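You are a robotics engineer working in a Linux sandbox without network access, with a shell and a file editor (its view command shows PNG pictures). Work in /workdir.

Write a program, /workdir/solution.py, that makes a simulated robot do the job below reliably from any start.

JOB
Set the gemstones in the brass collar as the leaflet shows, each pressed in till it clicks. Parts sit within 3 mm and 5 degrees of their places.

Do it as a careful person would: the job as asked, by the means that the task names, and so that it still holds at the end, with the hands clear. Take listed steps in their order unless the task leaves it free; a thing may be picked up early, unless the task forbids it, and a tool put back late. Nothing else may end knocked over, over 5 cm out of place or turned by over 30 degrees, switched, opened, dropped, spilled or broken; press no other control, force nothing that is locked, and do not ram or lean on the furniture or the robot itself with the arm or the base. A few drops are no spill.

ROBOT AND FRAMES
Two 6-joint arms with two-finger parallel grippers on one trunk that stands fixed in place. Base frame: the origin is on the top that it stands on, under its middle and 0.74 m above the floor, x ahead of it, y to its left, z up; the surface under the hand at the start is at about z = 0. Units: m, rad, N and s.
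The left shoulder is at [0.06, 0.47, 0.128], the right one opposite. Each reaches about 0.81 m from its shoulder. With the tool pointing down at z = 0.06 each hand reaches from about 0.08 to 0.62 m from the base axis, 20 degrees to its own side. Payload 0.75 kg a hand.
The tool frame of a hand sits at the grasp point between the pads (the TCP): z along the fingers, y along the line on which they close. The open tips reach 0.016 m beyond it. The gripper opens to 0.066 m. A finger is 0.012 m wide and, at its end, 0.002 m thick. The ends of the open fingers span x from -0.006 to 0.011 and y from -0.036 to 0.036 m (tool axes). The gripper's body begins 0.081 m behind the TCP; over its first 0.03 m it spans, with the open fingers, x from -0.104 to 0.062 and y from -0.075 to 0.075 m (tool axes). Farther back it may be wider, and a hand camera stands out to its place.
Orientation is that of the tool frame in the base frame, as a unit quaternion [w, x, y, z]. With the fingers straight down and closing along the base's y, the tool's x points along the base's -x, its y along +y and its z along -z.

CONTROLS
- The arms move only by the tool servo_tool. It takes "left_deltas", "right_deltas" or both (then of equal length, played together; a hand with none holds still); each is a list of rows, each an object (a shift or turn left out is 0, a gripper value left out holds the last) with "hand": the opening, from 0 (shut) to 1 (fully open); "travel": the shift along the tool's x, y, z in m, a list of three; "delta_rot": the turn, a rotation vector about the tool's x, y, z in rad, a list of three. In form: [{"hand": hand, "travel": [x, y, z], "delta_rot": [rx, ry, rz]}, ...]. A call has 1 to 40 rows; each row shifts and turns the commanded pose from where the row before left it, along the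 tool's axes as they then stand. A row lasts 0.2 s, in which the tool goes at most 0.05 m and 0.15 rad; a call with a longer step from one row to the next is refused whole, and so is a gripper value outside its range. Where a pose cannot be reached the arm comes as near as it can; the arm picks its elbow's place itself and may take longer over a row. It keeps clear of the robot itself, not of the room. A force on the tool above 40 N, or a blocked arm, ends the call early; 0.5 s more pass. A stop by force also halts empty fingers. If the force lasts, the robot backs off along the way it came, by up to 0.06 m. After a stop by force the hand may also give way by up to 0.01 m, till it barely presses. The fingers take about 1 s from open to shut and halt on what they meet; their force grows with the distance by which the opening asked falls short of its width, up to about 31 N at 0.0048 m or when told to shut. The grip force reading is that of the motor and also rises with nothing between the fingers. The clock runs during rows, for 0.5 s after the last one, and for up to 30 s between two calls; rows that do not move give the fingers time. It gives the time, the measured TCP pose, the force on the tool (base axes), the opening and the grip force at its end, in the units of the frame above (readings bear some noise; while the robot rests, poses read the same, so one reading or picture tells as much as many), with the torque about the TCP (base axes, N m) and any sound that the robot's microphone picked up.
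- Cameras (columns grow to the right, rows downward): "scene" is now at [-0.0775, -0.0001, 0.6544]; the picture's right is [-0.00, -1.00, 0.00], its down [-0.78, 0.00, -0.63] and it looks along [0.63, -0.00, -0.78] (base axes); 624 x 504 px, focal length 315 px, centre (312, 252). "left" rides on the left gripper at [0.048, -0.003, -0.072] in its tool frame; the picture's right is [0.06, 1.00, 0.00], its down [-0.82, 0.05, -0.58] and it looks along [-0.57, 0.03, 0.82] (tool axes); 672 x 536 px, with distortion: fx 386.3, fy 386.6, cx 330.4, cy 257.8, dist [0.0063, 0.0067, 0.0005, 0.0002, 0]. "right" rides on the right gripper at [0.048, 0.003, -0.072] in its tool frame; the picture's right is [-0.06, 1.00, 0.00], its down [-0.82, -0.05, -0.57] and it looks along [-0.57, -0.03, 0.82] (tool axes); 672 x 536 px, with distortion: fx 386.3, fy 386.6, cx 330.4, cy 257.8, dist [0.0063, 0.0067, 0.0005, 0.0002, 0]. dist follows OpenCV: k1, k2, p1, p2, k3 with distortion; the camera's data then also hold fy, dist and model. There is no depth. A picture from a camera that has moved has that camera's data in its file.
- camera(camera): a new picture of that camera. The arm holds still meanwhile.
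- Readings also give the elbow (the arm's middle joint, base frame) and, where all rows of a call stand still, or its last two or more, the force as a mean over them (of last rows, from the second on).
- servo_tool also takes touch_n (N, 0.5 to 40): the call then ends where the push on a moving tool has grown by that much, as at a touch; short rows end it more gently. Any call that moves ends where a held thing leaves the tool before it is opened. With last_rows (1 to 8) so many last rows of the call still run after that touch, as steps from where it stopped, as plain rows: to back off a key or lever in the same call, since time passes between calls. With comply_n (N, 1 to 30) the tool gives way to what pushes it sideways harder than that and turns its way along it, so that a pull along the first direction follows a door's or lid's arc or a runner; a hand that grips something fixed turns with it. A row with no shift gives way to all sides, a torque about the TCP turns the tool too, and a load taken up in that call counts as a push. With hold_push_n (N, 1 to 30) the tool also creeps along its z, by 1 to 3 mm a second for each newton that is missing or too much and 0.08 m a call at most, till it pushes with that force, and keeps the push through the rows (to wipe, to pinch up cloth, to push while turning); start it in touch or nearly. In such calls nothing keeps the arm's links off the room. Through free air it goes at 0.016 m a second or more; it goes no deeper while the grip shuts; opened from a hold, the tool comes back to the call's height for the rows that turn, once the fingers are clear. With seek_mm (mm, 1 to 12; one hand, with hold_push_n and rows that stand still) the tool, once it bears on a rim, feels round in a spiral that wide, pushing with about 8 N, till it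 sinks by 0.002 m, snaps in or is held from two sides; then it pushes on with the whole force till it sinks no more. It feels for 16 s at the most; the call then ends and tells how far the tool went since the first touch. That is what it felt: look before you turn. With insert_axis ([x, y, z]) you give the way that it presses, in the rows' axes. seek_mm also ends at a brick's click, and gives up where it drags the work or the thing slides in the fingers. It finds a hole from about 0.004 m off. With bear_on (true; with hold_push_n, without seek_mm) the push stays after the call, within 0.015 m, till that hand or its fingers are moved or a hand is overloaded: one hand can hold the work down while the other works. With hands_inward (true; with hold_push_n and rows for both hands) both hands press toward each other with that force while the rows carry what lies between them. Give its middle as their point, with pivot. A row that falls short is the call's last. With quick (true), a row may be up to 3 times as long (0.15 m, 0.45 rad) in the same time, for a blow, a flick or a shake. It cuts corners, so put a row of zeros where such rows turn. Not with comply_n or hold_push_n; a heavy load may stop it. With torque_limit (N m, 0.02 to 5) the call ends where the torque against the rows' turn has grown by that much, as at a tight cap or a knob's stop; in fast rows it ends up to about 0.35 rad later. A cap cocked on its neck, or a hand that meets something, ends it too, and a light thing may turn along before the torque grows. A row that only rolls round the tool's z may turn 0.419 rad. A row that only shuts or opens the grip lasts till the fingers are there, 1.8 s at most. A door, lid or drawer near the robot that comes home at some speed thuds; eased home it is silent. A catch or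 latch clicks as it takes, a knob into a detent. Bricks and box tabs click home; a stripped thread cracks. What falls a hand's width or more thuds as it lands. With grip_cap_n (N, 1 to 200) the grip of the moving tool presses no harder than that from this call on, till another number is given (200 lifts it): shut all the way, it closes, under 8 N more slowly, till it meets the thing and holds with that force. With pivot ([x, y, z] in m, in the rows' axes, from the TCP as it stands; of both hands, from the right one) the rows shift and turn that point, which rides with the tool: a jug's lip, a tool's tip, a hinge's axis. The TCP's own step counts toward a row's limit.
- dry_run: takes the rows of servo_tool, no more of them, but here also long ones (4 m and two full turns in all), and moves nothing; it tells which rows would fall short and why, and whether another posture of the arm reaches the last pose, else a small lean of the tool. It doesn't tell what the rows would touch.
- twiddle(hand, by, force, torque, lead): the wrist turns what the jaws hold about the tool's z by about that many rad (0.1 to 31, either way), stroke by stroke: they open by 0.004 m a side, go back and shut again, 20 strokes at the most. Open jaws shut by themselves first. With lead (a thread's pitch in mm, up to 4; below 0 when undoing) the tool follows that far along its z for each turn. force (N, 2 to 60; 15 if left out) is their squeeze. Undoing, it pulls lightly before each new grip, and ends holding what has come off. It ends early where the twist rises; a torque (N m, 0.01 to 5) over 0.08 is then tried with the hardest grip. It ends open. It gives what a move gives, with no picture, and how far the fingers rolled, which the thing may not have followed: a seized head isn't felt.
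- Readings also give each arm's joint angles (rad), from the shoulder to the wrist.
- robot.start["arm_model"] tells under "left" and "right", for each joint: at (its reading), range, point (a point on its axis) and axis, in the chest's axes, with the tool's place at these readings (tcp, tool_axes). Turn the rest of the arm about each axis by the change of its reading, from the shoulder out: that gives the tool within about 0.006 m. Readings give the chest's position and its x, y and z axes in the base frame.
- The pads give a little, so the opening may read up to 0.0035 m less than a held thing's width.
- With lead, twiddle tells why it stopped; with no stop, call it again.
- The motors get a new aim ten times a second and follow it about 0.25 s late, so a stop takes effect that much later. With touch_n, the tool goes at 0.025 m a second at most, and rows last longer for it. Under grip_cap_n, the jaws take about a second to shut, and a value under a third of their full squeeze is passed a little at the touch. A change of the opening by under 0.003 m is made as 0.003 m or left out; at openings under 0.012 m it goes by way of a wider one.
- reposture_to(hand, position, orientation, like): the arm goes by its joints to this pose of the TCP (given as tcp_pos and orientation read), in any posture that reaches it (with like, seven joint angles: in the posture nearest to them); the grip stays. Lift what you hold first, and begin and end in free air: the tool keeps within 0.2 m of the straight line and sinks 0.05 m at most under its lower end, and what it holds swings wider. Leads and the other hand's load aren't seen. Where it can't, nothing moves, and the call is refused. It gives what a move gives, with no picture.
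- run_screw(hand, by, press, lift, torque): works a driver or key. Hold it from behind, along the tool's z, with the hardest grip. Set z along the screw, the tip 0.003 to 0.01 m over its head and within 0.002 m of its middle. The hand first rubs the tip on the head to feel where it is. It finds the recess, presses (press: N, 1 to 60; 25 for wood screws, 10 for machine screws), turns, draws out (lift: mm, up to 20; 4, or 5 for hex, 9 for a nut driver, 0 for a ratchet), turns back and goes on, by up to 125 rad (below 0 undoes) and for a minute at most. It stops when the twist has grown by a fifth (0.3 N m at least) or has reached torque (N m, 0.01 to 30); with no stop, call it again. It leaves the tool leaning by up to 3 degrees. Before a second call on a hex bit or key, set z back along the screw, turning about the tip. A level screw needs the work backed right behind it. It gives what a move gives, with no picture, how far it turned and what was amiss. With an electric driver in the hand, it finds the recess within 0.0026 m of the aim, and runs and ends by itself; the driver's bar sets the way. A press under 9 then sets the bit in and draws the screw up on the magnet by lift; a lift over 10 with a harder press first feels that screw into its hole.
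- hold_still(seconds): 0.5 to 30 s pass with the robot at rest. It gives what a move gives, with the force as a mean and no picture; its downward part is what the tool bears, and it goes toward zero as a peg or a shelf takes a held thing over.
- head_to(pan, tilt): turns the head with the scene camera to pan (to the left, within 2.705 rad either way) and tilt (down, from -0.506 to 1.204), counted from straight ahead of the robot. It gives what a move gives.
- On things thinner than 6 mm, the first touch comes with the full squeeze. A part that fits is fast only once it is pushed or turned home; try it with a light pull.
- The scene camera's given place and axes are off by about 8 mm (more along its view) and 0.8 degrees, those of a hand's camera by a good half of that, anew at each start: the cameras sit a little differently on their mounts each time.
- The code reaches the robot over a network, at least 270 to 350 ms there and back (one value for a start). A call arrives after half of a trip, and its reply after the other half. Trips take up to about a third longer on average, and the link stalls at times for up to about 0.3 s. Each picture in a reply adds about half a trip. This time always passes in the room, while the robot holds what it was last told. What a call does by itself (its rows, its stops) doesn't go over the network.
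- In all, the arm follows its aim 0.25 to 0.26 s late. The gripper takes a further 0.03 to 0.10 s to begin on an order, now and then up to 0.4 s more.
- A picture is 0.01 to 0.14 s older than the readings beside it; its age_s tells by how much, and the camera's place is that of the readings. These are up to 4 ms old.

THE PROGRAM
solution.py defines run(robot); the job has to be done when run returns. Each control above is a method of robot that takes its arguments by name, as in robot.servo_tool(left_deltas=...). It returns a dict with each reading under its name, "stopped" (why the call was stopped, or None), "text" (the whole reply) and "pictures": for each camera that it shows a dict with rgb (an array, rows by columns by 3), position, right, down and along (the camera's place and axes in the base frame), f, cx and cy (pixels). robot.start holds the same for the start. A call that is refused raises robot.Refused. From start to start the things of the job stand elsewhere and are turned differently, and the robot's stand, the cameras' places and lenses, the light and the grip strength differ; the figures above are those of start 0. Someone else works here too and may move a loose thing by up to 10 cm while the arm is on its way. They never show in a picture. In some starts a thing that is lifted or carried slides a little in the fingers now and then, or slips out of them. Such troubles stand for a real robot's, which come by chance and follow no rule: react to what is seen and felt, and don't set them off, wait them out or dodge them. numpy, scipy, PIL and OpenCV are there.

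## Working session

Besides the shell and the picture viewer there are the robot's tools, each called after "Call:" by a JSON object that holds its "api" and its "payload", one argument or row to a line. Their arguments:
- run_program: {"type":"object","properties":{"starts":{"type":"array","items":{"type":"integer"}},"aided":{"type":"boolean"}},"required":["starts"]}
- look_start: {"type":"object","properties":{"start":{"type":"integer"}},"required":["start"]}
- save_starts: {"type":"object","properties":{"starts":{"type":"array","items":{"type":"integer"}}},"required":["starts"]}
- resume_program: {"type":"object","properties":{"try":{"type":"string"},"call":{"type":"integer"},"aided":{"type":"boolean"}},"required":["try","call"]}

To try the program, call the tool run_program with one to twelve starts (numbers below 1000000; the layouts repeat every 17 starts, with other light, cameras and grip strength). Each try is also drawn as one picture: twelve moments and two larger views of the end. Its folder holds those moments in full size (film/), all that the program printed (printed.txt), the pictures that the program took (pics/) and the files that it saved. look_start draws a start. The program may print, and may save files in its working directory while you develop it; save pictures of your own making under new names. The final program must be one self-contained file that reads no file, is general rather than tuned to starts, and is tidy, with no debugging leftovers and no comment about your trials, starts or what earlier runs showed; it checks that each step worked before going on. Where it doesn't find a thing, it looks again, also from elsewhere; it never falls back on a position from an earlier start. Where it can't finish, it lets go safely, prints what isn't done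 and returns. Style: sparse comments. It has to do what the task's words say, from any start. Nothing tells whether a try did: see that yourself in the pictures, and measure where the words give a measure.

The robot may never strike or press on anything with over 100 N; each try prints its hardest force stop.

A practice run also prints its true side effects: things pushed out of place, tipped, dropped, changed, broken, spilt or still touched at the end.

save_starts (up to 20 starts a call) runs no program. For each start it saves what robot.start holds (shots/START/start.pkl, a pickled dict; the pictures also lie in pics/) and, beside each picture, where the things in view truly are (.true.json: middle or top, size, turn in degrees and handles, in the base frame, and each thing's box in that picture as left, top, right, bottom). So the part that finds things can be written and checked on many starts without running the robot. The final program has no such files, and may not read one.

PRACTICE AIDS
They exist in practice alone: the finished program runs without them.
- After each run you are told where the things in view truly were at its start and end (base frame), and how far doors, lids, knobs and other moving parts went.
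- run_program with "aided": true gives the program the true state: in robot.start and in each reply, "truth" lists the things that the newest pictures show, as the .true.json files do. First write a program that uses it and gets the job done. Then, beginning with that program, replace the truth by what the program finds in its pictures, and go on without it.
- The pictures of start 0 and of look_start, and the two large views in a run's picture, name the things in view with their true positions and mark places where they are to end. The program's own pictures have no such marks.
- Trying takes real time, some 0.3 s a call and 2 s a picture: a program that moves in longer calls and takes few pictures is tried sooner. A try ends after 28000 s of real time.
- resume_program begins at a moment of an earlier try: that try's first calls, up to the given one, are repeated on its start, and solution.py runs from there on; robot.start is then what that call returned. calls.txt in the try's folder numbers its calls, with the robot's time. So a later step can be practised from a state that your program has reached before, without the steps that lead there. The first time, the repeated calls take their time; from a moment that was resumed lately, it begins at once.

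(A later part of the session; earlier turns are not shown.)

```bash
cd /workdir; ls; wc -l src/*; cat build.sh; cat src/a_geom.py src/b_vision.py
```

```text
an1.py
an10.py
an11.py
an12.py
an13.py
an14.py
an15.py
an16.py
an2.py
an3.py
an4.py
an5.py
an6.py
an7.py
an8.py
an9.py
ba.pkl
ba.py
ba2.py
build.sh
crop.py
dev.py
ex_head.py
fing.py
fing2.py
kin.py
mont.py
nt.sh
pics
plot.py
runs
shots
show.py
slides.py
sol_dev_v1.py
sol_dev_v2.py
solution.py
src
src_v0
src_v1
start0
stats.py
t1.py
t2.py
t3.py
tmp
vis0.py
  139 src/a_geom.py
  339 src/b_vision.py
   53 src/c_model.py
  196 src/d_arm.py
  345 src/e_job.py
   75 src/z_dev.py
   24 src/z_drop.py
 1171 total
#!/bin/sh
# build.sh [dev [limit [drops seed]]]
cd /workdir
cat src/[a-y]_*.py > solution.py
if [ "$1" = dev ]; then sed "s/^_LIMIT = 99/_LIMIT = ${2:-99}/" src/z_dev.py >> solution.py; fi
if [ -n "$3" ]; then echo "_MAXDROPS, _SEED = $3, ${4:-0}" >> solution.py; cat src/${5:-z_drop}.py >> solution.py; fi
python3 -m py_compile solution.py && rm -rf __pycache__
"""Sets the gemstones in the brass collar, in the leaflet's order, and presses each one home."""
import copy
import re

import cv2
import numpy as np
from scipy.optimize import least_squares
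from scipy.spatial.transform import Rotation

UP = np.array([0.0, 0.0, 1.0])
DOWN = np.diag([-1.0, 1.0, -1.0])
FINGERTIPS = np.array([0.0, 0.0, 0.016])
FULL_OPEN = 0.066

# Stones: radius, height of the straight wall, height of the dome.
STONES = {
    'red': (0.0140, 0.0090, 0.0080),
    'blue': (0.0115, 0.0090, 0.0067),
    'green': (0.0095, 0.0090, 0.0055),
    'white': (0.0075, 0.0090, 0.0043),
}
# The leaflet: stones from the middle socket to either end, and the order of its steps.
HALF_ROW = ['red', 'white', 'blue', 'white', 'green', 'white', 'green']
ORDER = ['red', 'blue', 'green', 'white']

# The collar, about its middle, with its gap toward +x.
HALF_SOCKETS = np.array([[-60.0, 0.0], [-54.68, 28.31], [-41.11, 50.81], [-20.69, 67.43],
                         [2.21, 75.72], [26.5, 76.08], [49.53, 68.22]]) / 1000
RIM_Z = 0.0235
PLATE_Z = 0.0215
SEAT_Z = 0.0208
BOSS_Z = 0.0207
STAND_Z = 0.018
INNER_EDGE = (0.0228, 0.0596)
OUTER_EDGE = (0.0113, np.array([94.45, 94.6, 94.9, 95.0, 94.4, 93.0]) / 1000)
TRAY_Z = 0.005

SOCKETS = np.vstack([HALF_SOCKETS[:0:-1] * [1, -1], HALF_SOCKETS])
KINDS = HALF_ROW[:0:-1] + HALF_ROW


class Failed(Exception):
    pass


class Dropped(Failed):
    pass


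class Missing(Failed):
    pass


def height(kind):
    return sum(STONES[kind][1:])


def heading(v):
    return np.arctan2(v[1], v[0])


def apart(a, b):
    return np.hypot(a[0] - b[0], a[1] - b[1])


def rot(v):
    return cv2.Rodrigues(np.asarray(v, float))[0]


def log_rot(R):
    return Rotation.from_matrix(R).as_rotvec()


def from_quat(q):
    return Rotation.from_quat([q[1], q[2], q[3], q[0]]).as_matrix()


def to_quat(R):
    return np.roll(Rotation.from_matrix(R).as_quat(), 1).tolist()


def unit(v):
    v = np.asarray(v, float)
    return v / (np.linalg.norm(v, axis=-1, keepdims=True) + 1e-12)


def wrap(a):
    return (a + np.pi) % (2 * np.pi) - np.pi


def upright(yaw):
    return rot(UP * yaw) @ DOWN


def circle(angles):
    return np.stack([np.cos(angles), np.sin(angles), 0 * angles], -1)


class Chain:
    """The kinematics of one arm, from the model that the robot gives at the start."""
    JOINTS = [0, 1, 3, 4, 5, 6]

    def __init__(self, start, side):
        model = start['arm_model'][side]
        pick = lambda key: np.array(model[key], float)[self.JOINTS]
        self.at, self.limits, self.axes = pick('at'), pick('range'), unit(pick('axis'))
        self.points = pick('point') + start['chest position']
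        self.tcp = np.array(model['tcp']) + start['chest position']
        self.frame = Rotation.from_matrix(np.array(model['tool_axes']).T).as_matrix()

    def forward(self, q):
        R, t, points, axes = np.eye(3), np.zeros(3), [], []
        for point, axis, angle in zip(self.points, self.axes, q - self.at):
            points.append(R @ point + t)
            axes.append(R @ axis)
            turn = rot(axis * angle)
            t, R = t + R @ (point - turn @ point), R @ turn
        p = R @ self.tcp + t
        return p, R @ self.frame, np.vstack([np.cross(axes, p - points).T, np.transpose(axes)])

    def blend(self, q, p, R):
        """The joint angles that best fit both the joint readings and the finer reading of the pose."""
        at, axes, J = self.forward(q)
        weighted = J.T * np.repeat([150.0, 0.5], 3)
        return q + np.linalg.solve(weighted @ J + np.eye(6), weighted @ np.r_[p - at, log_rot(R @ axes.T)])


def solve(forward, p, R, q, free=slice(None)):
    """Joint angles near q for a pose, or for a point if R is None; only the free joints move."""
    q = np.array(q, float)
    for _ in range(60):
        at, axes, J = forward(q)
        miss = p - at if R is None else np.r_[p - at, log_rot(R @ axes.T)]
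        if np.abs(miss).max() < 2e-6:
            return q
        J = J[:len(miss), free]
        step = np.linalg.solve(J.T @ J + 1e-8 * np.eye(J.shape[1]), J.T @ miss)
        q[free] += step * min(1, 0.25 / np.abs(step).max())
    raise Failed('a place is out of reach')


class View:
    """A picture with the pose of its camera; hidden marks the pixels that are not to be used."""

    def __init__(self, picture):
        self.rgb = cv2.GaussianBlur(picture['rgb'].astype(np.float32), (0, 0), 0.7)
        self.K = np.array([[picture['f'], 0, picture['cx']],
                           [0, picture.get('fy', picture['f']), picture['cy']], [0, 0, 1.0]])
        self.dist = np.array(picture.get('dist', np.zeros(5)), float)
        self.p = np.array(picture['position'], float)
        self.R = Rotation.from_matrix(np.c_[picture['right'], picture['down'], picture['along']]).as_matrix()
        self.hidden = np.zeros(self.rgb.shape[:2], np.uint8)

    def project(self, X, pose=None):
        p, R = pose or (self.p, self.R)
        c = (np.asarray(X) - p) @ R
        depth = np.maximum(c[..., 2], 0.005)
        x, y = np.clip(c[..., 0] / depth, -4, 4), np.clip(c[..., 1] / depth, -4, 4)
        r = x * x + y * y
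        k1, k2, p1, p2, k3 = self.dist
        gain = 1 + r * (k1 + r * (k2 + r * k3))
        x, y = x * gain + 2 * p1 * x * y + p2 * (r + 2 * x * x), y * gain + p1 * (r + 2 * y * y) + 2 * p2 * x * y
        return np.stack([self.K[0, 0] * x + self.K[0, 2], self.K[1, 1] * y + self.K[1, 2]], -1)

    def on_plane(self, uv, z):
        flat = cv2.undistortPoints(np.asarray(uv, float).reshape(-1, 1, 2), self.K, self.dist)[:, 0]
        rays = np.c_[flat, np.ones(len(flat))] @ self.R.T
        return self.p + rays * ((z - self.p[2]) / np.minimum(rays[:, 2], -0.05))[:, None]

    def visible(self, uv, mask=None, border=4):
        mask = self.hidden if mask is None else mask
        h, w = mask.shape
        u, v = uv[..., 0], uv[..., 1]
        inside = (u > border) & (u < w - 1 - border) & (v > border) & (v < h - 1 - border)
        return inside & (mask[np.clip(v + 0.5, 0, h - 1).astype(int), np.clip(u + 0.5, 0, w - 1).astype(int)] == 0)

    def cover(self, mask, X, margin, pose=None):
        hull = cv2.convexHull(np.round(self.project(X, pose)).astype(np.int32))
        cv2.fillConvexPoly(mask, hull, 1)
        cv2.polylines(mask, [hull], True, 1, 2 * margin)


def sample(image, uv):
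    grid = uv.astype(np.float32).reshape(-1, uv.shape[-2], 2)
    values = cv2.remap(image, grid, None, cv2.INTER_LINEAR, borderMode=cv2.BORDER_REPLICATE)
    return values.reshape(uv.shape[:-1] + image.shape[2:])


def image_normals(view, X, outward, tangent, pose=None):
    uv = view.project(X, pose)
    along = view.project(X + 1e-4 * tangent, pose) - uv
    normal = unit(np.stack([along[..., 1], -along[..., 0]], -1))
    side = ((view.project(X + 1e-4 * outward, pose) - uv) * normal).sum(-1)
    return uv, normal * np.where(side < 0, -1, 1)[..., None]


def find_edges(image, uv, normal, reach):
    """The steepest rise (for colour, change) along each normal: its offset in pixels and its strength."""
    steps = np.arange(-reach - 1.5, reach + 1.6, 0.5)
    profile = sample(image, uv[:, None] + normal[:, None] * steps[:, None])
    rise = profile[:, 4:] - profile[:, :-4]
    if rise.ndim == 3:
        rise = np.linalg.norm(rise, axis=2)
    steps = steps[2:-2]
    peaks = (rise[:, 1:-1] >= rise[:, :-2]) & (rise[:, 1:-1] >= rise[:, 2:])
    best = (rise[:, 1:-1] * peaks * (1 - 0.4 * (steps[1:-1] / reach) ** 2)).argmax(1) + 1
    rows = np.arange(len(uv))
    a, b, c = rise[rows, best - 1], rise[rows, best], rise[rows, best + 1]
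    offset = steps[best] + 0.5 * np.clip(0.5 * (a - c) / np.minimum(a - 2 * b + c, -1e-6), -1, 1)
    return offset, b * peaks[rows, best - 1]


def robust_step(J, residual, weight, scale, prior, x):
    """Solves for a change of x with outliers weighed down; returns it, the data's information and the inliers."""
    step = np.zeros(len(x))
    for widen in (4, 2, 1.4, 1, 1):
        left = residual - J @ step
        w = weight / (1 + (left / (scale * widen)) ** 2) ** 2
        info = (J.T * w) @ J
        step = np.linalg.solve(info + prior, (J.T * w) @ residual - prior @ x)
    return step, info, np.abs(residual - J @ step) < 1.5 * scale


def moved(pose, x):
    return pose[0] + x[:3], rot(x[3:]) @ pose[1]


def fit_pose(view, image, outline, pose, prior, reaches, least):
    """Fits a camera's pose to the edges of outline(pose), which gives points, outward and tangent directions."""
    x = np.zeros(6)
    for reach in reaches:
        now = moved(pose, x)
        X, outward, tangent = outline(now)
        if len(X) < 12:
            return None
        uv, normal = image_normals(view, X, outward, tangent, now)
        offset, strength = find_edges(image, uv, normal, reach)
        J = np.stack([((view.project(X, moved(now, d)) - uv) * normal).sum(1) / 1e-5 for d in 1e-5 * np.eye(6)], 1)
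        weight = np.clip(strength / least - 1, 0, 1)
        step, info, inliers = robust_step(J, offset, weight, max(0.9, reach / 4), prior, x)
        x += step
    good = inliers & (weight > 0)
    return moved(pose, x), info, int(good.sum()), good.mean()


def finger_outline(width, sign):
    """A finger's corners in the tool frame: up its near edge, across its tip and up its far edge."""
    P = np.array([[9.0, 10.4, -4], [5, 1.6, 16], [5, 0, 16], [-5, 0, 16], [-15.7, 2.95, -14]]) / 1000
    P[:, 1] = sign * (P[:, 1] + width / 2)
    return P


def fit_mount(views, width, mount):
    """The pose of a hand's camera in the tool frame, from the fingers in its pictures."""
    X, outward, tangent = [], [], []
    for sign in (-1, 1):
        P = finger_outline(width, sign)
        for a, b, count, out in ((0, 1, 24, [1, 0, 0]), (2, 3, 14, [0, -sign, 0]), (3, 4, 24, [0, -sign, 0])):
            X.append(P[a] + (P[b] - P[a]) * np.linspace(0.12, 0.88, count)[:, None])
            outward.append(np.tile(out, (count, 1)))
            tangent.append(np.tile(unit(P[b] - P[a]), (count, 1)))
    X, outward, tangent = np.vstack(X), np.vstack(outward), np.vstack(tangent)
    image = np.minimum(np.max([v.rgb.mean(2) for v in views], 0), 210)
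    dark = (image < np.percentile(image[400:], 20) * 1.5 + 35).astype(np.float32)
    shifts = np.stack(np.meshgrid(*[np.arange(-0.012, 0.0121, 0.001)] * 3), -1).reshape(-1, 3)
    _, normal = image_normals(views[0], X, outward, tangent, mount)
    uv = views[0].project(X[::2] - shifts[:, None], mount)
    score = (sample(dark, uv - 3 * normal[::2]) - sample(dark, uv + 3 * normal[::2])).mean(1)
    start = mount[0] + shifts[score.argmax()], mount[1]
    prior = np.diag(1 / np.array([0.01] * 3 + [0.006] * 3) ** 2) * 0.3
    fit = fit_pose(views[0], image, lambda pose: (X, outward, tangent), start, prior, (8, 5, 3, 2), 10)
    return fit[0] if fit[3] > 0.6 else None


def hide_fingers(view, width, mount):
    for sign in (-1, 1):
        P = finger_outline(width, sign)
        uv = view.project(P, mount)
        near = uv[1] + unit(uv[0] - uv[1]) * 2000
        far = uv[3] + unit(uv[4] - uv[3]) * 2000
        polygon = np.round(np.vstack([near, uv[1:4], far, [near[0], far[1]]])).astype(np.int32)
        cv2.fillPoly(view.hidden, [polygon], 1)
        cv2.polylines(view.hidden, [polygon], True, 1, 7)
        slider = np.array([[x, sign * (width / 2 + y), z] for x, z in ((0.031, -0.04), (0, -0.05))
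                           for y in (0.014, 0.09)])
        view.cover(view.hidden, slider, 3, mount)


def silhouette(kind, base, axis, eye, count=40):
    """Points on the outlines of stones, as seen from eye, and the surface normals there."""
    radius, wall, dome = STONES[kind]
    base = np.asarray(base, float)[..., None, :]
    sight = unit(base + axis * wall / 2 - eye)
    across = unit(np.cross(sight, axis + [1e-6, 2e-6, 0]))
    angles = (np.arange(count)[:, None] + 0.5) * 2 * np.pi / count
    rim = np.cos(angles) * across + np.sin(angles) * np.cross(across, sight)
    normal = rim
    for _ in range(3):
        rise = normal @ axis
        flat = normal - rise[..., None] * axis
        top = np.maximum(rise, 0)[..., None]
        size = np.sqrt(radius ** 2 * (flat ** 2).sum(-1, keepdims=True) + (dome * top) ** 2) + 1e-12
        X = base + (radius ** 2 * flat + dome ** 2 * top * axis) / size + (top > 0) * wall * axis
        ray = X - eye
        normal = unit(rim - sight * ((rim * ray).sum(-1) / (sight * ray).sum(-1))[..., None])
    return X, normal


def even_silhouette(kind, base, axis, eye, count=72):
    X, normal = silhouette(kind, base, axis, eye, 96)
    both = np.hstack([X, normal])
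    both = np.vstack([both, both[:1]])
    rays = unit(both[:, :3] - eye)
    arc = np.r_[0, np.cumsum(np.linalg.norm(np.diff(rays, axis=0), axis=1))]
    at = np.linspace(0, arc[-1], count, endpoint=False)
    both = np.stack([np.interp(at, arc, column) for column in both.T], 1)
    return both[:, :3], unit(both[:, 3:])


def tint(rgb, kind):
    """How far the colour of pixels leans toward a kind of stone; above 0 it may be that kind."""
    r, g, b = np.moveaxis(np.log(rgb + 8), -1, 0)
    if kind == 'red':
        return r - np.maximum(g, b) - 0.47
    if kind == 'green':
        return g - np.maximum(r, b - 0.15) - 0.1
    if kind == 'blue':
        return b - np.maximum(r + 0.15, g + 0.05) - 0.1
    return np.minimum(0.62 - np.abs(r - b - 0.15), 0.6 - 2 * np.abs(r - g - 0.04))


def likeness(rgb, kind):
    return np.clip(tint(rgb, kind) / 0.2, 0, 1)


def apparent_radius(view, kind, base):
    return STONES[kind][0] * view.K[0, 0] / np.linalg.norm(base - view.p)


def stone_scores(view, kind, bases, axis, mask, gap):
    """How well the picture shows a stone at each of the given places."""
    X, outward = silhouette(kind, bases, axis, view.p, 24)
    uv, normal = image_normals(view, X, outward, np.cross(outward, unit(X - view.p)))
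    seen = view.visible(uv, mask)
    inner, outer = sample(view.rgb, uv - gap * normal), sample(view.rgb, uv + gap * normal)
    if kind == 'white':
        step = np.log(inner + 12) - np.log(outer + 12)
        bright = step.mean(-1)
        hue = np.linalg.norm(step - bright[..., None], axis=-1)
        score = np.tanh((np.maximum(bright, -0.5 * bright) + 2 * hue) / 0.3) * likeness(inner, kind)
    else:
        score = np.tanh((tint(inner, kind) - tint(outer, kind)) / 0.25)
    core = likeness(sample(view.rgb, (uv + uv.mean(-2, keepdims=True)) / 2), kind).mean(-1)
    return (score * seen).sum(-1) / np.maximum(seen.sum(-1), 18) * np.minimum(2 * core, 1)


class Sighting:
    """A stone fitted to its outline: the middle of its foot, the fit's information and how sure it is."""

    def __init__(self, view, kind, base, axis, spread, mask):
        prior, x = np.linalg.inv(spread) * 0.5, np.zeros(3)
        size = apparent_radius(view, kind, base)
        for reach in (max(3, round(size / 7)), 3, 2.5, 2):
            X, outward = even_silhouette(kind, base + x, axis, view.p)
            uv, normal = image_normals(view, X, outward, np.cross(outward, unit(X - view.p)))
            offset, strength = find_edges(view.rgb, uv, normal, reach)
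            seen = view.visible(uv, mask)
            weight = np.clip((strength - 5) / 15, 0, 1) * seen
            J = np.stack([((view.project(X + d) - uv) * normal).sum(1) / 1e-5 for d in 1e-5 * np.eye(3)], 1)
            step, self.info, inliers = robust_step(J, offset, weight, max(1.0, reach / 3), prior, x)
            x += step
        self.kind, self.base = kind, base + x
        self.outline = (inliers & (weight > 0)).sum() / max(seen.sum(), 50)
        self.score = stone_scores(view, kind, self.base, axis, mask, max(2.5, size / 8))
        self.sure = self.outline > 0.75 and self.score > 0.55


def search_stone(view, kind, base, axis, mask, ways, reach, spread):
    """The best sighting of a stone within reach of base, along the given ways."""
    radius = STONES[kind][0]
    steps = np.linspace(-reach, reach, 2 * int(np.ceil(7 * reach / radius)) + 1)
    bases = base + np.stack(np.meshgrid(*[steps] * len(ways)), -1).reshape(-1, len(ways)) @ np.array(ways)
    scores = stone_scores(view, kind, bases, axis, mask, max(2, apparent_radius(view, kind, base) / 6))
    near = np.linalg.norm(bases - bases[scores.argmax()], axis=1) < 0.4 * radius
    weight = np.exp(30 * (scores - scores.max())) * near
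    return Sighting(view, kind, weight @ bases / weight.sum(), axis, spread, mask)


def spot_stones(view, kind, z, mask):
    """Sightings of the stones of a kind that stand at about height z."""
    cell = 0.0015
    radius, wall, dome = STONES[kind]
    steps = np.arange(-1.3, 1.3, cell / (view.p[2] - z)) * (view.p[2] - z)
    grid = np.stack([*np.meshgrid(view.p[0] + steps, view.p[1] + steps), np.full((len(steps),) * 2, z)], -1)
    uv = view.project(grid + UP * (wall + dome) / 2)
    rgb = sample(view.rgb, uv)
    look = np.log(rgb.min(2) + 12) if kind == 'white' else likeness(rgb, kind)
    size = radius / cell
    response = cv2.GaussianBlur(look, (0, 0), 0.55 * size) - cv2.GaussianBlur(look, (0, 0), 1.2 * size)
    peaks = (response == cv2.dilate(response, np.ones((9, 9)))) & (response > 0.06) & view.visible(uv, mask)
    found = [search_stone(view, kind, base, UP, mask, np.eye(3)[:2], 0.003, np.eye(3) * 0.01 ** 2)
             for base in grid[peaks][np.argsort(-response[peaks])[:25]]]
    return [stone for stone in found if stone.sure]


def collar_frame(place):
    return np.array([place[0], place[1], place[3]]), rot(UP * place[2])


def collar_outline(eye, empty):
    """The edges of the brass in the collar's frame, as seen from eye: points, directions into it, tangents."""
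    X, inward = [], []
    for k in empty:
        radius = STONES[KINDS[k]][0]
        out = circle(np.linspace(0, 2 * np.pi, int(radius * 3200), endpoint=False))
        middle = np.r_[SOCKETS[k], RIM_Z]
        slope = ((middle + radius * out - eye) * out).sum(1) / (eye[2] - RIM_Z)
        X.append(middle + out * (radius + np.interp(slope, RIM_SLOPES, RIM_SHIFTS))[:, None])
        inward.append(out)
    angles = np.arange(-2.0, 2.01, 0.04)
    out = circle(np.pi + angles)
    X.append([INNER_EDGE[0], 0, PLATE_Z] + out * INNER_EDGE[1])
    inward.append(out)
    angles = np.arange(-2.0, 2.01, 0.03)
    out = circle(np.pi + angles)
    radius = np.interp(np.abs(angles), np.linspace(0, 2, len(OUTER_EDGE[1])), OUTER_EDGE[1])
    X.append([OUTER_EDGE[0], 0, PLATE_Z] + out * radius[:, None])
    inward.append(-out)
    X, inward = np.vstack(X), np.vstack(inward)
    return X, inward, np.cross(UP, inward)


RIM_SLOPES = np.array([-1.6, -1, -0.5, -0.2, 0, 0.2, 0.5, 1, 1.6])
RIM_SHIFTS = np.array([-0.86, -0.3, 0.23, 0.46, 0.1, 0.04, -0.11, -0.42, -1.13]) / 1000


def brass_image(view):
    return view.rgb @ np.float32([0.5, 0.5, -0.6])


def fit_collar(view, pose, filled, spread, reaches, mask):
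    """The camera's pose in the collar's frame, from a guess that is good to spread (m, rad)."""
    empty = [k for k in range(len(KINDS)) if k not in filled]

    def outline(now):
        covered = mask.copy()
        for k in filled:
            X, _ = silhouette(KINDS[k], np.r_[SOCKETS[k], SEAT_Z], UP, now[0], 24)
            view.cover(covered, X, 5, now)
        X, inward, tangent = collar_outline(now[0], empty)
        seen = view.visible(view.project(X, now), covered) & (np.linalg.norm(X - now[0], axis=1) < 2.2 * now[0][2])
        return X[seen], inward[seen], tangent[seen]

    prior = np.diag(1 / np.repeat(spread, 3) ** 2)
    return fit_pose(view, brass_image(view), outline, pose, prior, reaches, 8)


def spot_collar(view):
    """A rough place (x, y, turn) of the collar, by matching its shape in a view from above."""
    cell = 0.002
    xs, ys = np.arange(-0.05, 0.65, cell), np.arange(-0.45, 0.45, cell)
    uv = view.project(np.stack([*np.meshgrid(xs, ys), np.full((len(ys), len(xs)), RIM_Z)], -1))
    brass, seen = sample(brass_image(view), uv), view.visible(uv)
    image = (np.clip(10 * brass / np.percentile(brass[seen], 99) - 6.8, -0.6, 1) * seen).astype(np.float32)
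    grid = np.stack(np.meshgrid(*[np.arange(-60, 61) * cell] * 2), -1)
    best = (0, None)
    for turn in np.radians(np.arange(-180, 180, 4)):
        P = grid @ rot(UP * turn)[:2, :2]
        outer = np.linalg.norm(P - [OUTER_EDGE[0], 0], axis=-1) - OUTER_EDGE[1][0]
        shape = (outer < 0) & (np.linalg.norm(P - [INNER_EDGE[0], 0], axis=-1) > INNER_EDGE[1]) & (P[..., 0] < 0.072)
        for middle, kind in zip(SOCKETS, KINDS):
            shape &= np.linalg.norm(P - middle, axis=-1) > STONES[kind][0]
        template = np.where(shape, 1.0, -0.3 * (outer < 0.008)).astype(np.float32)
        match = cv2.matchTemplate(image, template, cv2.TM_CCORR) / (template * np.where(shape, 1, -0.6)).sum()
        _, score, _, (i, j) = cv2.minMaxLoc(match)
        if score > best[0]:
            best = score, np.array([xs[i + 60], ys[j + 60], turn, 0])
    return best
```

```bash
cd /workdir; cat src/c_model.py src/d_arm.py
```

```text
class Model:
    """A Kalman filter for the errors of both arms, the place of the collar and that of the stone in question.

    An arm's errors are six joint offsets, three sags under gravity, and a shift and a turn of its fingers."""
    ARM = {'left': slice(0, 15), 'right': slice(15, 30)}
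    COLLAR = slice(30, 34)
    STONE = slice(34, 37)

    def __init__(self):
        mean = np.r_[np.zeros(6), 10, -15, 1, 3, np.zeros(5)] / 1000
        spread = np.r_[20, 20, 25, 40, 40, 40, 12, 12, 12, 1.5, 1.5, 1.5, 6, 6, 6] / 1000
        self.x = np.r_[mean, mean, np.zeros(7)]
        self.P = np.diag(np.r_[spread, spread, np.ones(7)] ** 2)

    def restart(self, part, value, spread):
        self.x[part] = value
        self.P[part, :] = self.P[:, part] = 0
        self.P[part, part] = np.diag(np.square(spread))

    def drift(self, side, way):
        joints = np.arange(6) + self.ARM[side].start
        self.P[joints, joints] += 0.0015 ** 2 * np.abs(way)

    def nudge(self):
        """The collar may have shifted within its stops."""
        place = np.arange(3) + self.COLLAR.start
        self.P[place, place] += np.square([0.0005, 0.0005, 0.005])

    def update(self, misfit, info, noise, limit):
        """Takes in a measurement, unless it lies over limit standard deviations from what is expected."""
        covariance = np.linalg.inv(info / 9 + np.eye(len(info))) + noise
        x = self.x
        for _ in range(2):
            miss = misfit(x)
            H = np.stack([(misfit(x + d) - miss) / 1e-6 for d in 1e-6 * np.eye(len(x))], 1)
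            surprise = H @ (x - self.x) - miss
            inverse = np.linalg.inv(H @ self.P @ H.T + covariance)
            gain = self.P @ H.T @ inverse
            x = self.x + gain @ surprise
        if surprise @ inverse @ surprise > limit ** 2:
            return False
        keep = np.eye(len(x)) - gain @ H
        self.x, self.P = x, keep @ self.P @ keep.T + gain @ covariance @ gain.T
        return True

    def on_collar(self, point):
        origin, R = collar_frame(self.x[self.COLLAR])
        return origin + R @ point

    def seat(self, k):
        return self.on_collar(np.r_[SOCKETS[k], SEAT_Z])


class Arm:
    """One arm with its camera. Its joints stick within a band about the command, which every move allows for."""
    WRIST = np.array([0, 0, 0, 1, 1, 0])
    STIFFNESS = np.array([60, 120, 160, 25, 30, 20])

    def __init__(self, robot, side, model):
        self.robot, self.side, self.model = robot, side, model
        self.sign = 1 if side == 'left' else -1
        self.chain = Chain(robot.start, side)
        self.shoulder = self.chain.points[0]
        self.clicked, self.holding = False, 0
        self.read(robot.start)
        self.command, self.aimed = self.q, None
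        view = View(robot.start['pictures'][side])
        p, R, _ = self.chain.forward(self.q)
        self.given_mount = self.mount = R.T @ (view.p - p), R.T @ view.R

    def read(self, reply):
        p, R = np.array(reply[self.side + '_tcp_pos']), from_quat(reply[self.side + '_orientation'])
        self.q = self.chain.blend(np.array(reply[self.side + '_joint angles'])[Chain.JOINTS], p, R)
        self.width = reply[self.side + '_grip_width']
        self.listen(reply)

    def listen(self, reply):
        self.clicked |= bool(re.search('heard:.*(snap|click)', reply['text'].lower()))

    def hand(self, q, point=FINGERTIPS, x=None):
        """The true place of a point of the hand, the hand's axes and the Jacobian, at given joint readings."""
        errors = (self.model.x if x is None else x)[Model.ARM[self.side]]
        sag = np.zeros(6)
        sag[[1, 2, 4]] = errors[6:9] * self.chain.forward(q)[2][2, [1, 2, 4]]
        p, R, J = self.chain.forward(q + errors[:6] + sag)
        axes = R @ rot(errors[12:])
        lever = R @ (errors[9:12] + FINGERTIPS) + axes @ (point - FINGERTIPS)
        J[:3] += np.cross(J[3:].T, lever).T
        return p + lever, axes, J

    def where(self, point=FINGERTIPS):
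        return self.hand(self.q, point)[0]

    def reach(self, p):
        return apart(p, self.shoulder)

    def joints_for(self, p, R, point=FINGERTIPS):
        q = solve(lambda q: self.hand(q, point), p, R, self.q)
        q[5] = wrap(q[5])
        if (np.abs(q - self.chain.limits.mean(1)) > np.ptp(self.chain.limits, axis=1) / 2 - 0.06).any():
            raise Failed('a place is out of reach')
        return q

    def camera(self, q, x=None):
        p, R, _ = self.hand(q, self.mount[0], x)
        return p, R @ self.mount[1]

    def look(self):
        reply = self.robot.camera(camera=self.side)
        self.listen(reply)
        view = View(reply['pictures'][self.side])
        R = view.R @ self.given_mount[1].T
        view.q = solve(self.chain.forward, view.p - R @ self.given_mount[0], R, self.q)
        view.p, view.R = self.camera(view.q)
        hide_fingers(view, self.width, self.mount)
        return view

    def band(self, q):
        """By how much each joint is past its command while it rises, and while it falls."""
        reach = self.reach(self.chain.forward(q)[0])
        return (np.array([-2, 22 * reach - 6, 30 * reach - 13, -2, -2, -4]) / 1000,
                np.array([3, 70 * reach + 8, 15 * reach + 6, 2, 4, 4]) / 1000)

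    def at_rest(self):
        """The command that keeps the arm where it is."""
        return self.q - np.mean(self.band(self.q), 0)

    def anchor(self):
        """Ties the robot's commanded pose to a known one, close to where the arm is."""
        self.command = self.at_rest()
        self.aimed = p, R = self.chain.forward(self.command)[:2]
        try:
            self.read(self.robot.reposture_to(hand=self.side, position=p.tolist(), orientation=to_quat(R),
                                              like=np.insert(self.command, 2, 0).tolist()))
        except self.robot.Refused:
            self.command, self.aimed = self.q, self.chain.forward(self.q)[:2]

    def servo(self, rows):
        before = self.q
        reply = self.robot.servo_tool(**{self.side + '_deltas': rows})
        self.read(reply)
        self.model.drift(self.side, self.q - before)
        done = not reply['stopped'] and 'out of reach' not in reply['text']
        if not done:
            self.anchor()
        if self.width < self.holding - 0.005:
            self.holding = 0
            raise Dropped('a stone slipped out of the fingers')
        return done

    def send(self, commands, opening=None, wait=0):
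        """Plays joint commands as rows, and tells whether all of them ran."""
        rows = []
        p, R = self.aimed
        for a, b in zip([self.command] + commands, commands):
            step = self.chain.forward((a + b) / 2)[2] @ (b - a)
            count = int(max(np.linalg.norm(step[:3]) / 0.04, np.linalg.norm(step[3:]) / 0.13)) + 1
            for k in range(1, count + 1):
                to, axes, _ = self.chain.forward(a + (b - a) * k / count)
                # The robot keeps four decimals of a row, so the remainder is carried into the next.
                shift, turn = np.round(R.T @ (to - p), 4), np.round(log_rot(R.T @ axes), 4)
                rows.append({'travel': shift.tolist(), 'delta_rot': turn.tolist()})
                p, R = p + R @ shift, R @ rot(turn)
        if opening is not None:
            rows[wait]['hand'] = float(np.clip(opening / FULL_OPEN, 0, 1))
        self.command, self.aimed = commands[-1], (p, R)
        return all(self.servo(rows[k:k + 40]) for k in range(0, len(rows), 40))

    def follow(self, path, opening=None):
        """Moves the joints along a path, leading each by the band in which it sticks."""
        command, at, commands = self.command, self.q, []
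        for q in path:
            rising, falling = self.band(q)
            way = np.sign(q - at) * (np.abs(q - at) > 0.0003)
            command = np.where(way > 0, q - rising, np.where(way < 0, q - falling, command))
            at = np.where(way != 0, q, at)
            commands.append(command)
        return self.send(commands + [command, command, at - np.mean(self.band(at), 0)], opening)

    def move(self, p, R=None, point=FINGERTIPS, opening=None, speed=0.025):
        """Takes a point of the hand to p along a straight line."""
        forward = lambda q: self.hand(q, point)
        start, axes, _ = forward(self.q)
        goal = self.joints_for(p, axes if R is None else R, point)
        turn = np.linalg.norm((goal - self.q)[[0, 5]], 1)
        count = int(np.clip(1.3 * max(np.linalg.norm(p - start) / speed, turn / 0.1), 2, 36))
        times = np.arange(1, count + 1) / count
        path = []
        for share in times - 0.3 * np.sin(2 * np.pi * times) / (2 * np.pi):
            near = self.q + share * (goal - self.q)
            path.append(solve(forward, start + share * (p - start), forward(near)[1], near))
        return self.follow(path, opening)

    def landing(self, p, point):
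        """The joints at which the point is at p, if only the shoulder and the wrist move."""
        return solve(lambda q: self.hand(q, point), p, None, self.q, [1, 3, 4])

    def aim(self, p, point, tolerance):
        """Turns the wrist till lowering the shoulder alone brings the point to p."""
        bias = np.zeros(6)
        for _ in range(10):
            goal = self.landing(p, point)
            way = (goal - self.q) * self.WRIST
            misses = np.abs(way) * np.linalg.norm(self.hand(self.q, point)[2][:3], axis=0)
            if np.linalg.norm(misses) < tolerance:
                return True
            turning = misses > tolerance / 2
            command = self.at_rest() + way * turning + bias
            shake = 0.008 * np.sign(way) * turning
            self.send([command + k * shake for k in (2, -1, 0.5, 0)])
            bias += 0.3 * (goal - self.q) * turning
        return False

    def lower(self, z, point, tries=3):
        """Lowers the point to height z by the shoulder alone."""
        for extra in range(tries):
            p, _, J = self.hand(self.q, point)
            if p[2] < z + 0.0005:
                return True
            edge = self.at_rest()
            edge[1] = self.q[1] - self.band(self.q)[0][1] + 0.002 * extra
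            way = np.eye(6)[1] * (z - p[2]) / J[2, 1]
            count = int((p[2] - z) / 0.003) + 1
            self.send([edge + way * k / count for k in range(count + 1)])
        return self.where(point)[2] < z + 0.0005

    def stir(self, p, point):
        """Bears lightly on the point and rubs it in small circles about p."""
        middle = self.command + (self.landing(p, point) - self.q) * self.WRIST + [0, 0.004, 0, 0, 0, 0]
        sizes = np.r_[np.linspace(0.006, 0.02, 8), np.linspace(0.02, 0, 16), 0]
        turns = circle(np.arange(len(sizes)) * np.pi / 4) * sizes[:, None]
        self.send([middle + np.r_[0, 0, 0, turn] for turn in turns])

    def press(self, lowest):
        """Presses straight down with the fingertips, harder step by step, till a click is heard."""
        rest = self.at_rest()
        for force in range(4, 27, 2):
            if self.clicked or self.where()[2] < lowest:
                break
            if not self.send([rest - force * self.hand(self.q)[2][2] / self.STIFFNESS] * 4):
                break
        self.send([self.at_rest()] * 2)
        return self.clicked

    def grip(self, opening):
        self.holding = 0
        self.send([self.at_rest()] * 4, opening, wait=1)
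```

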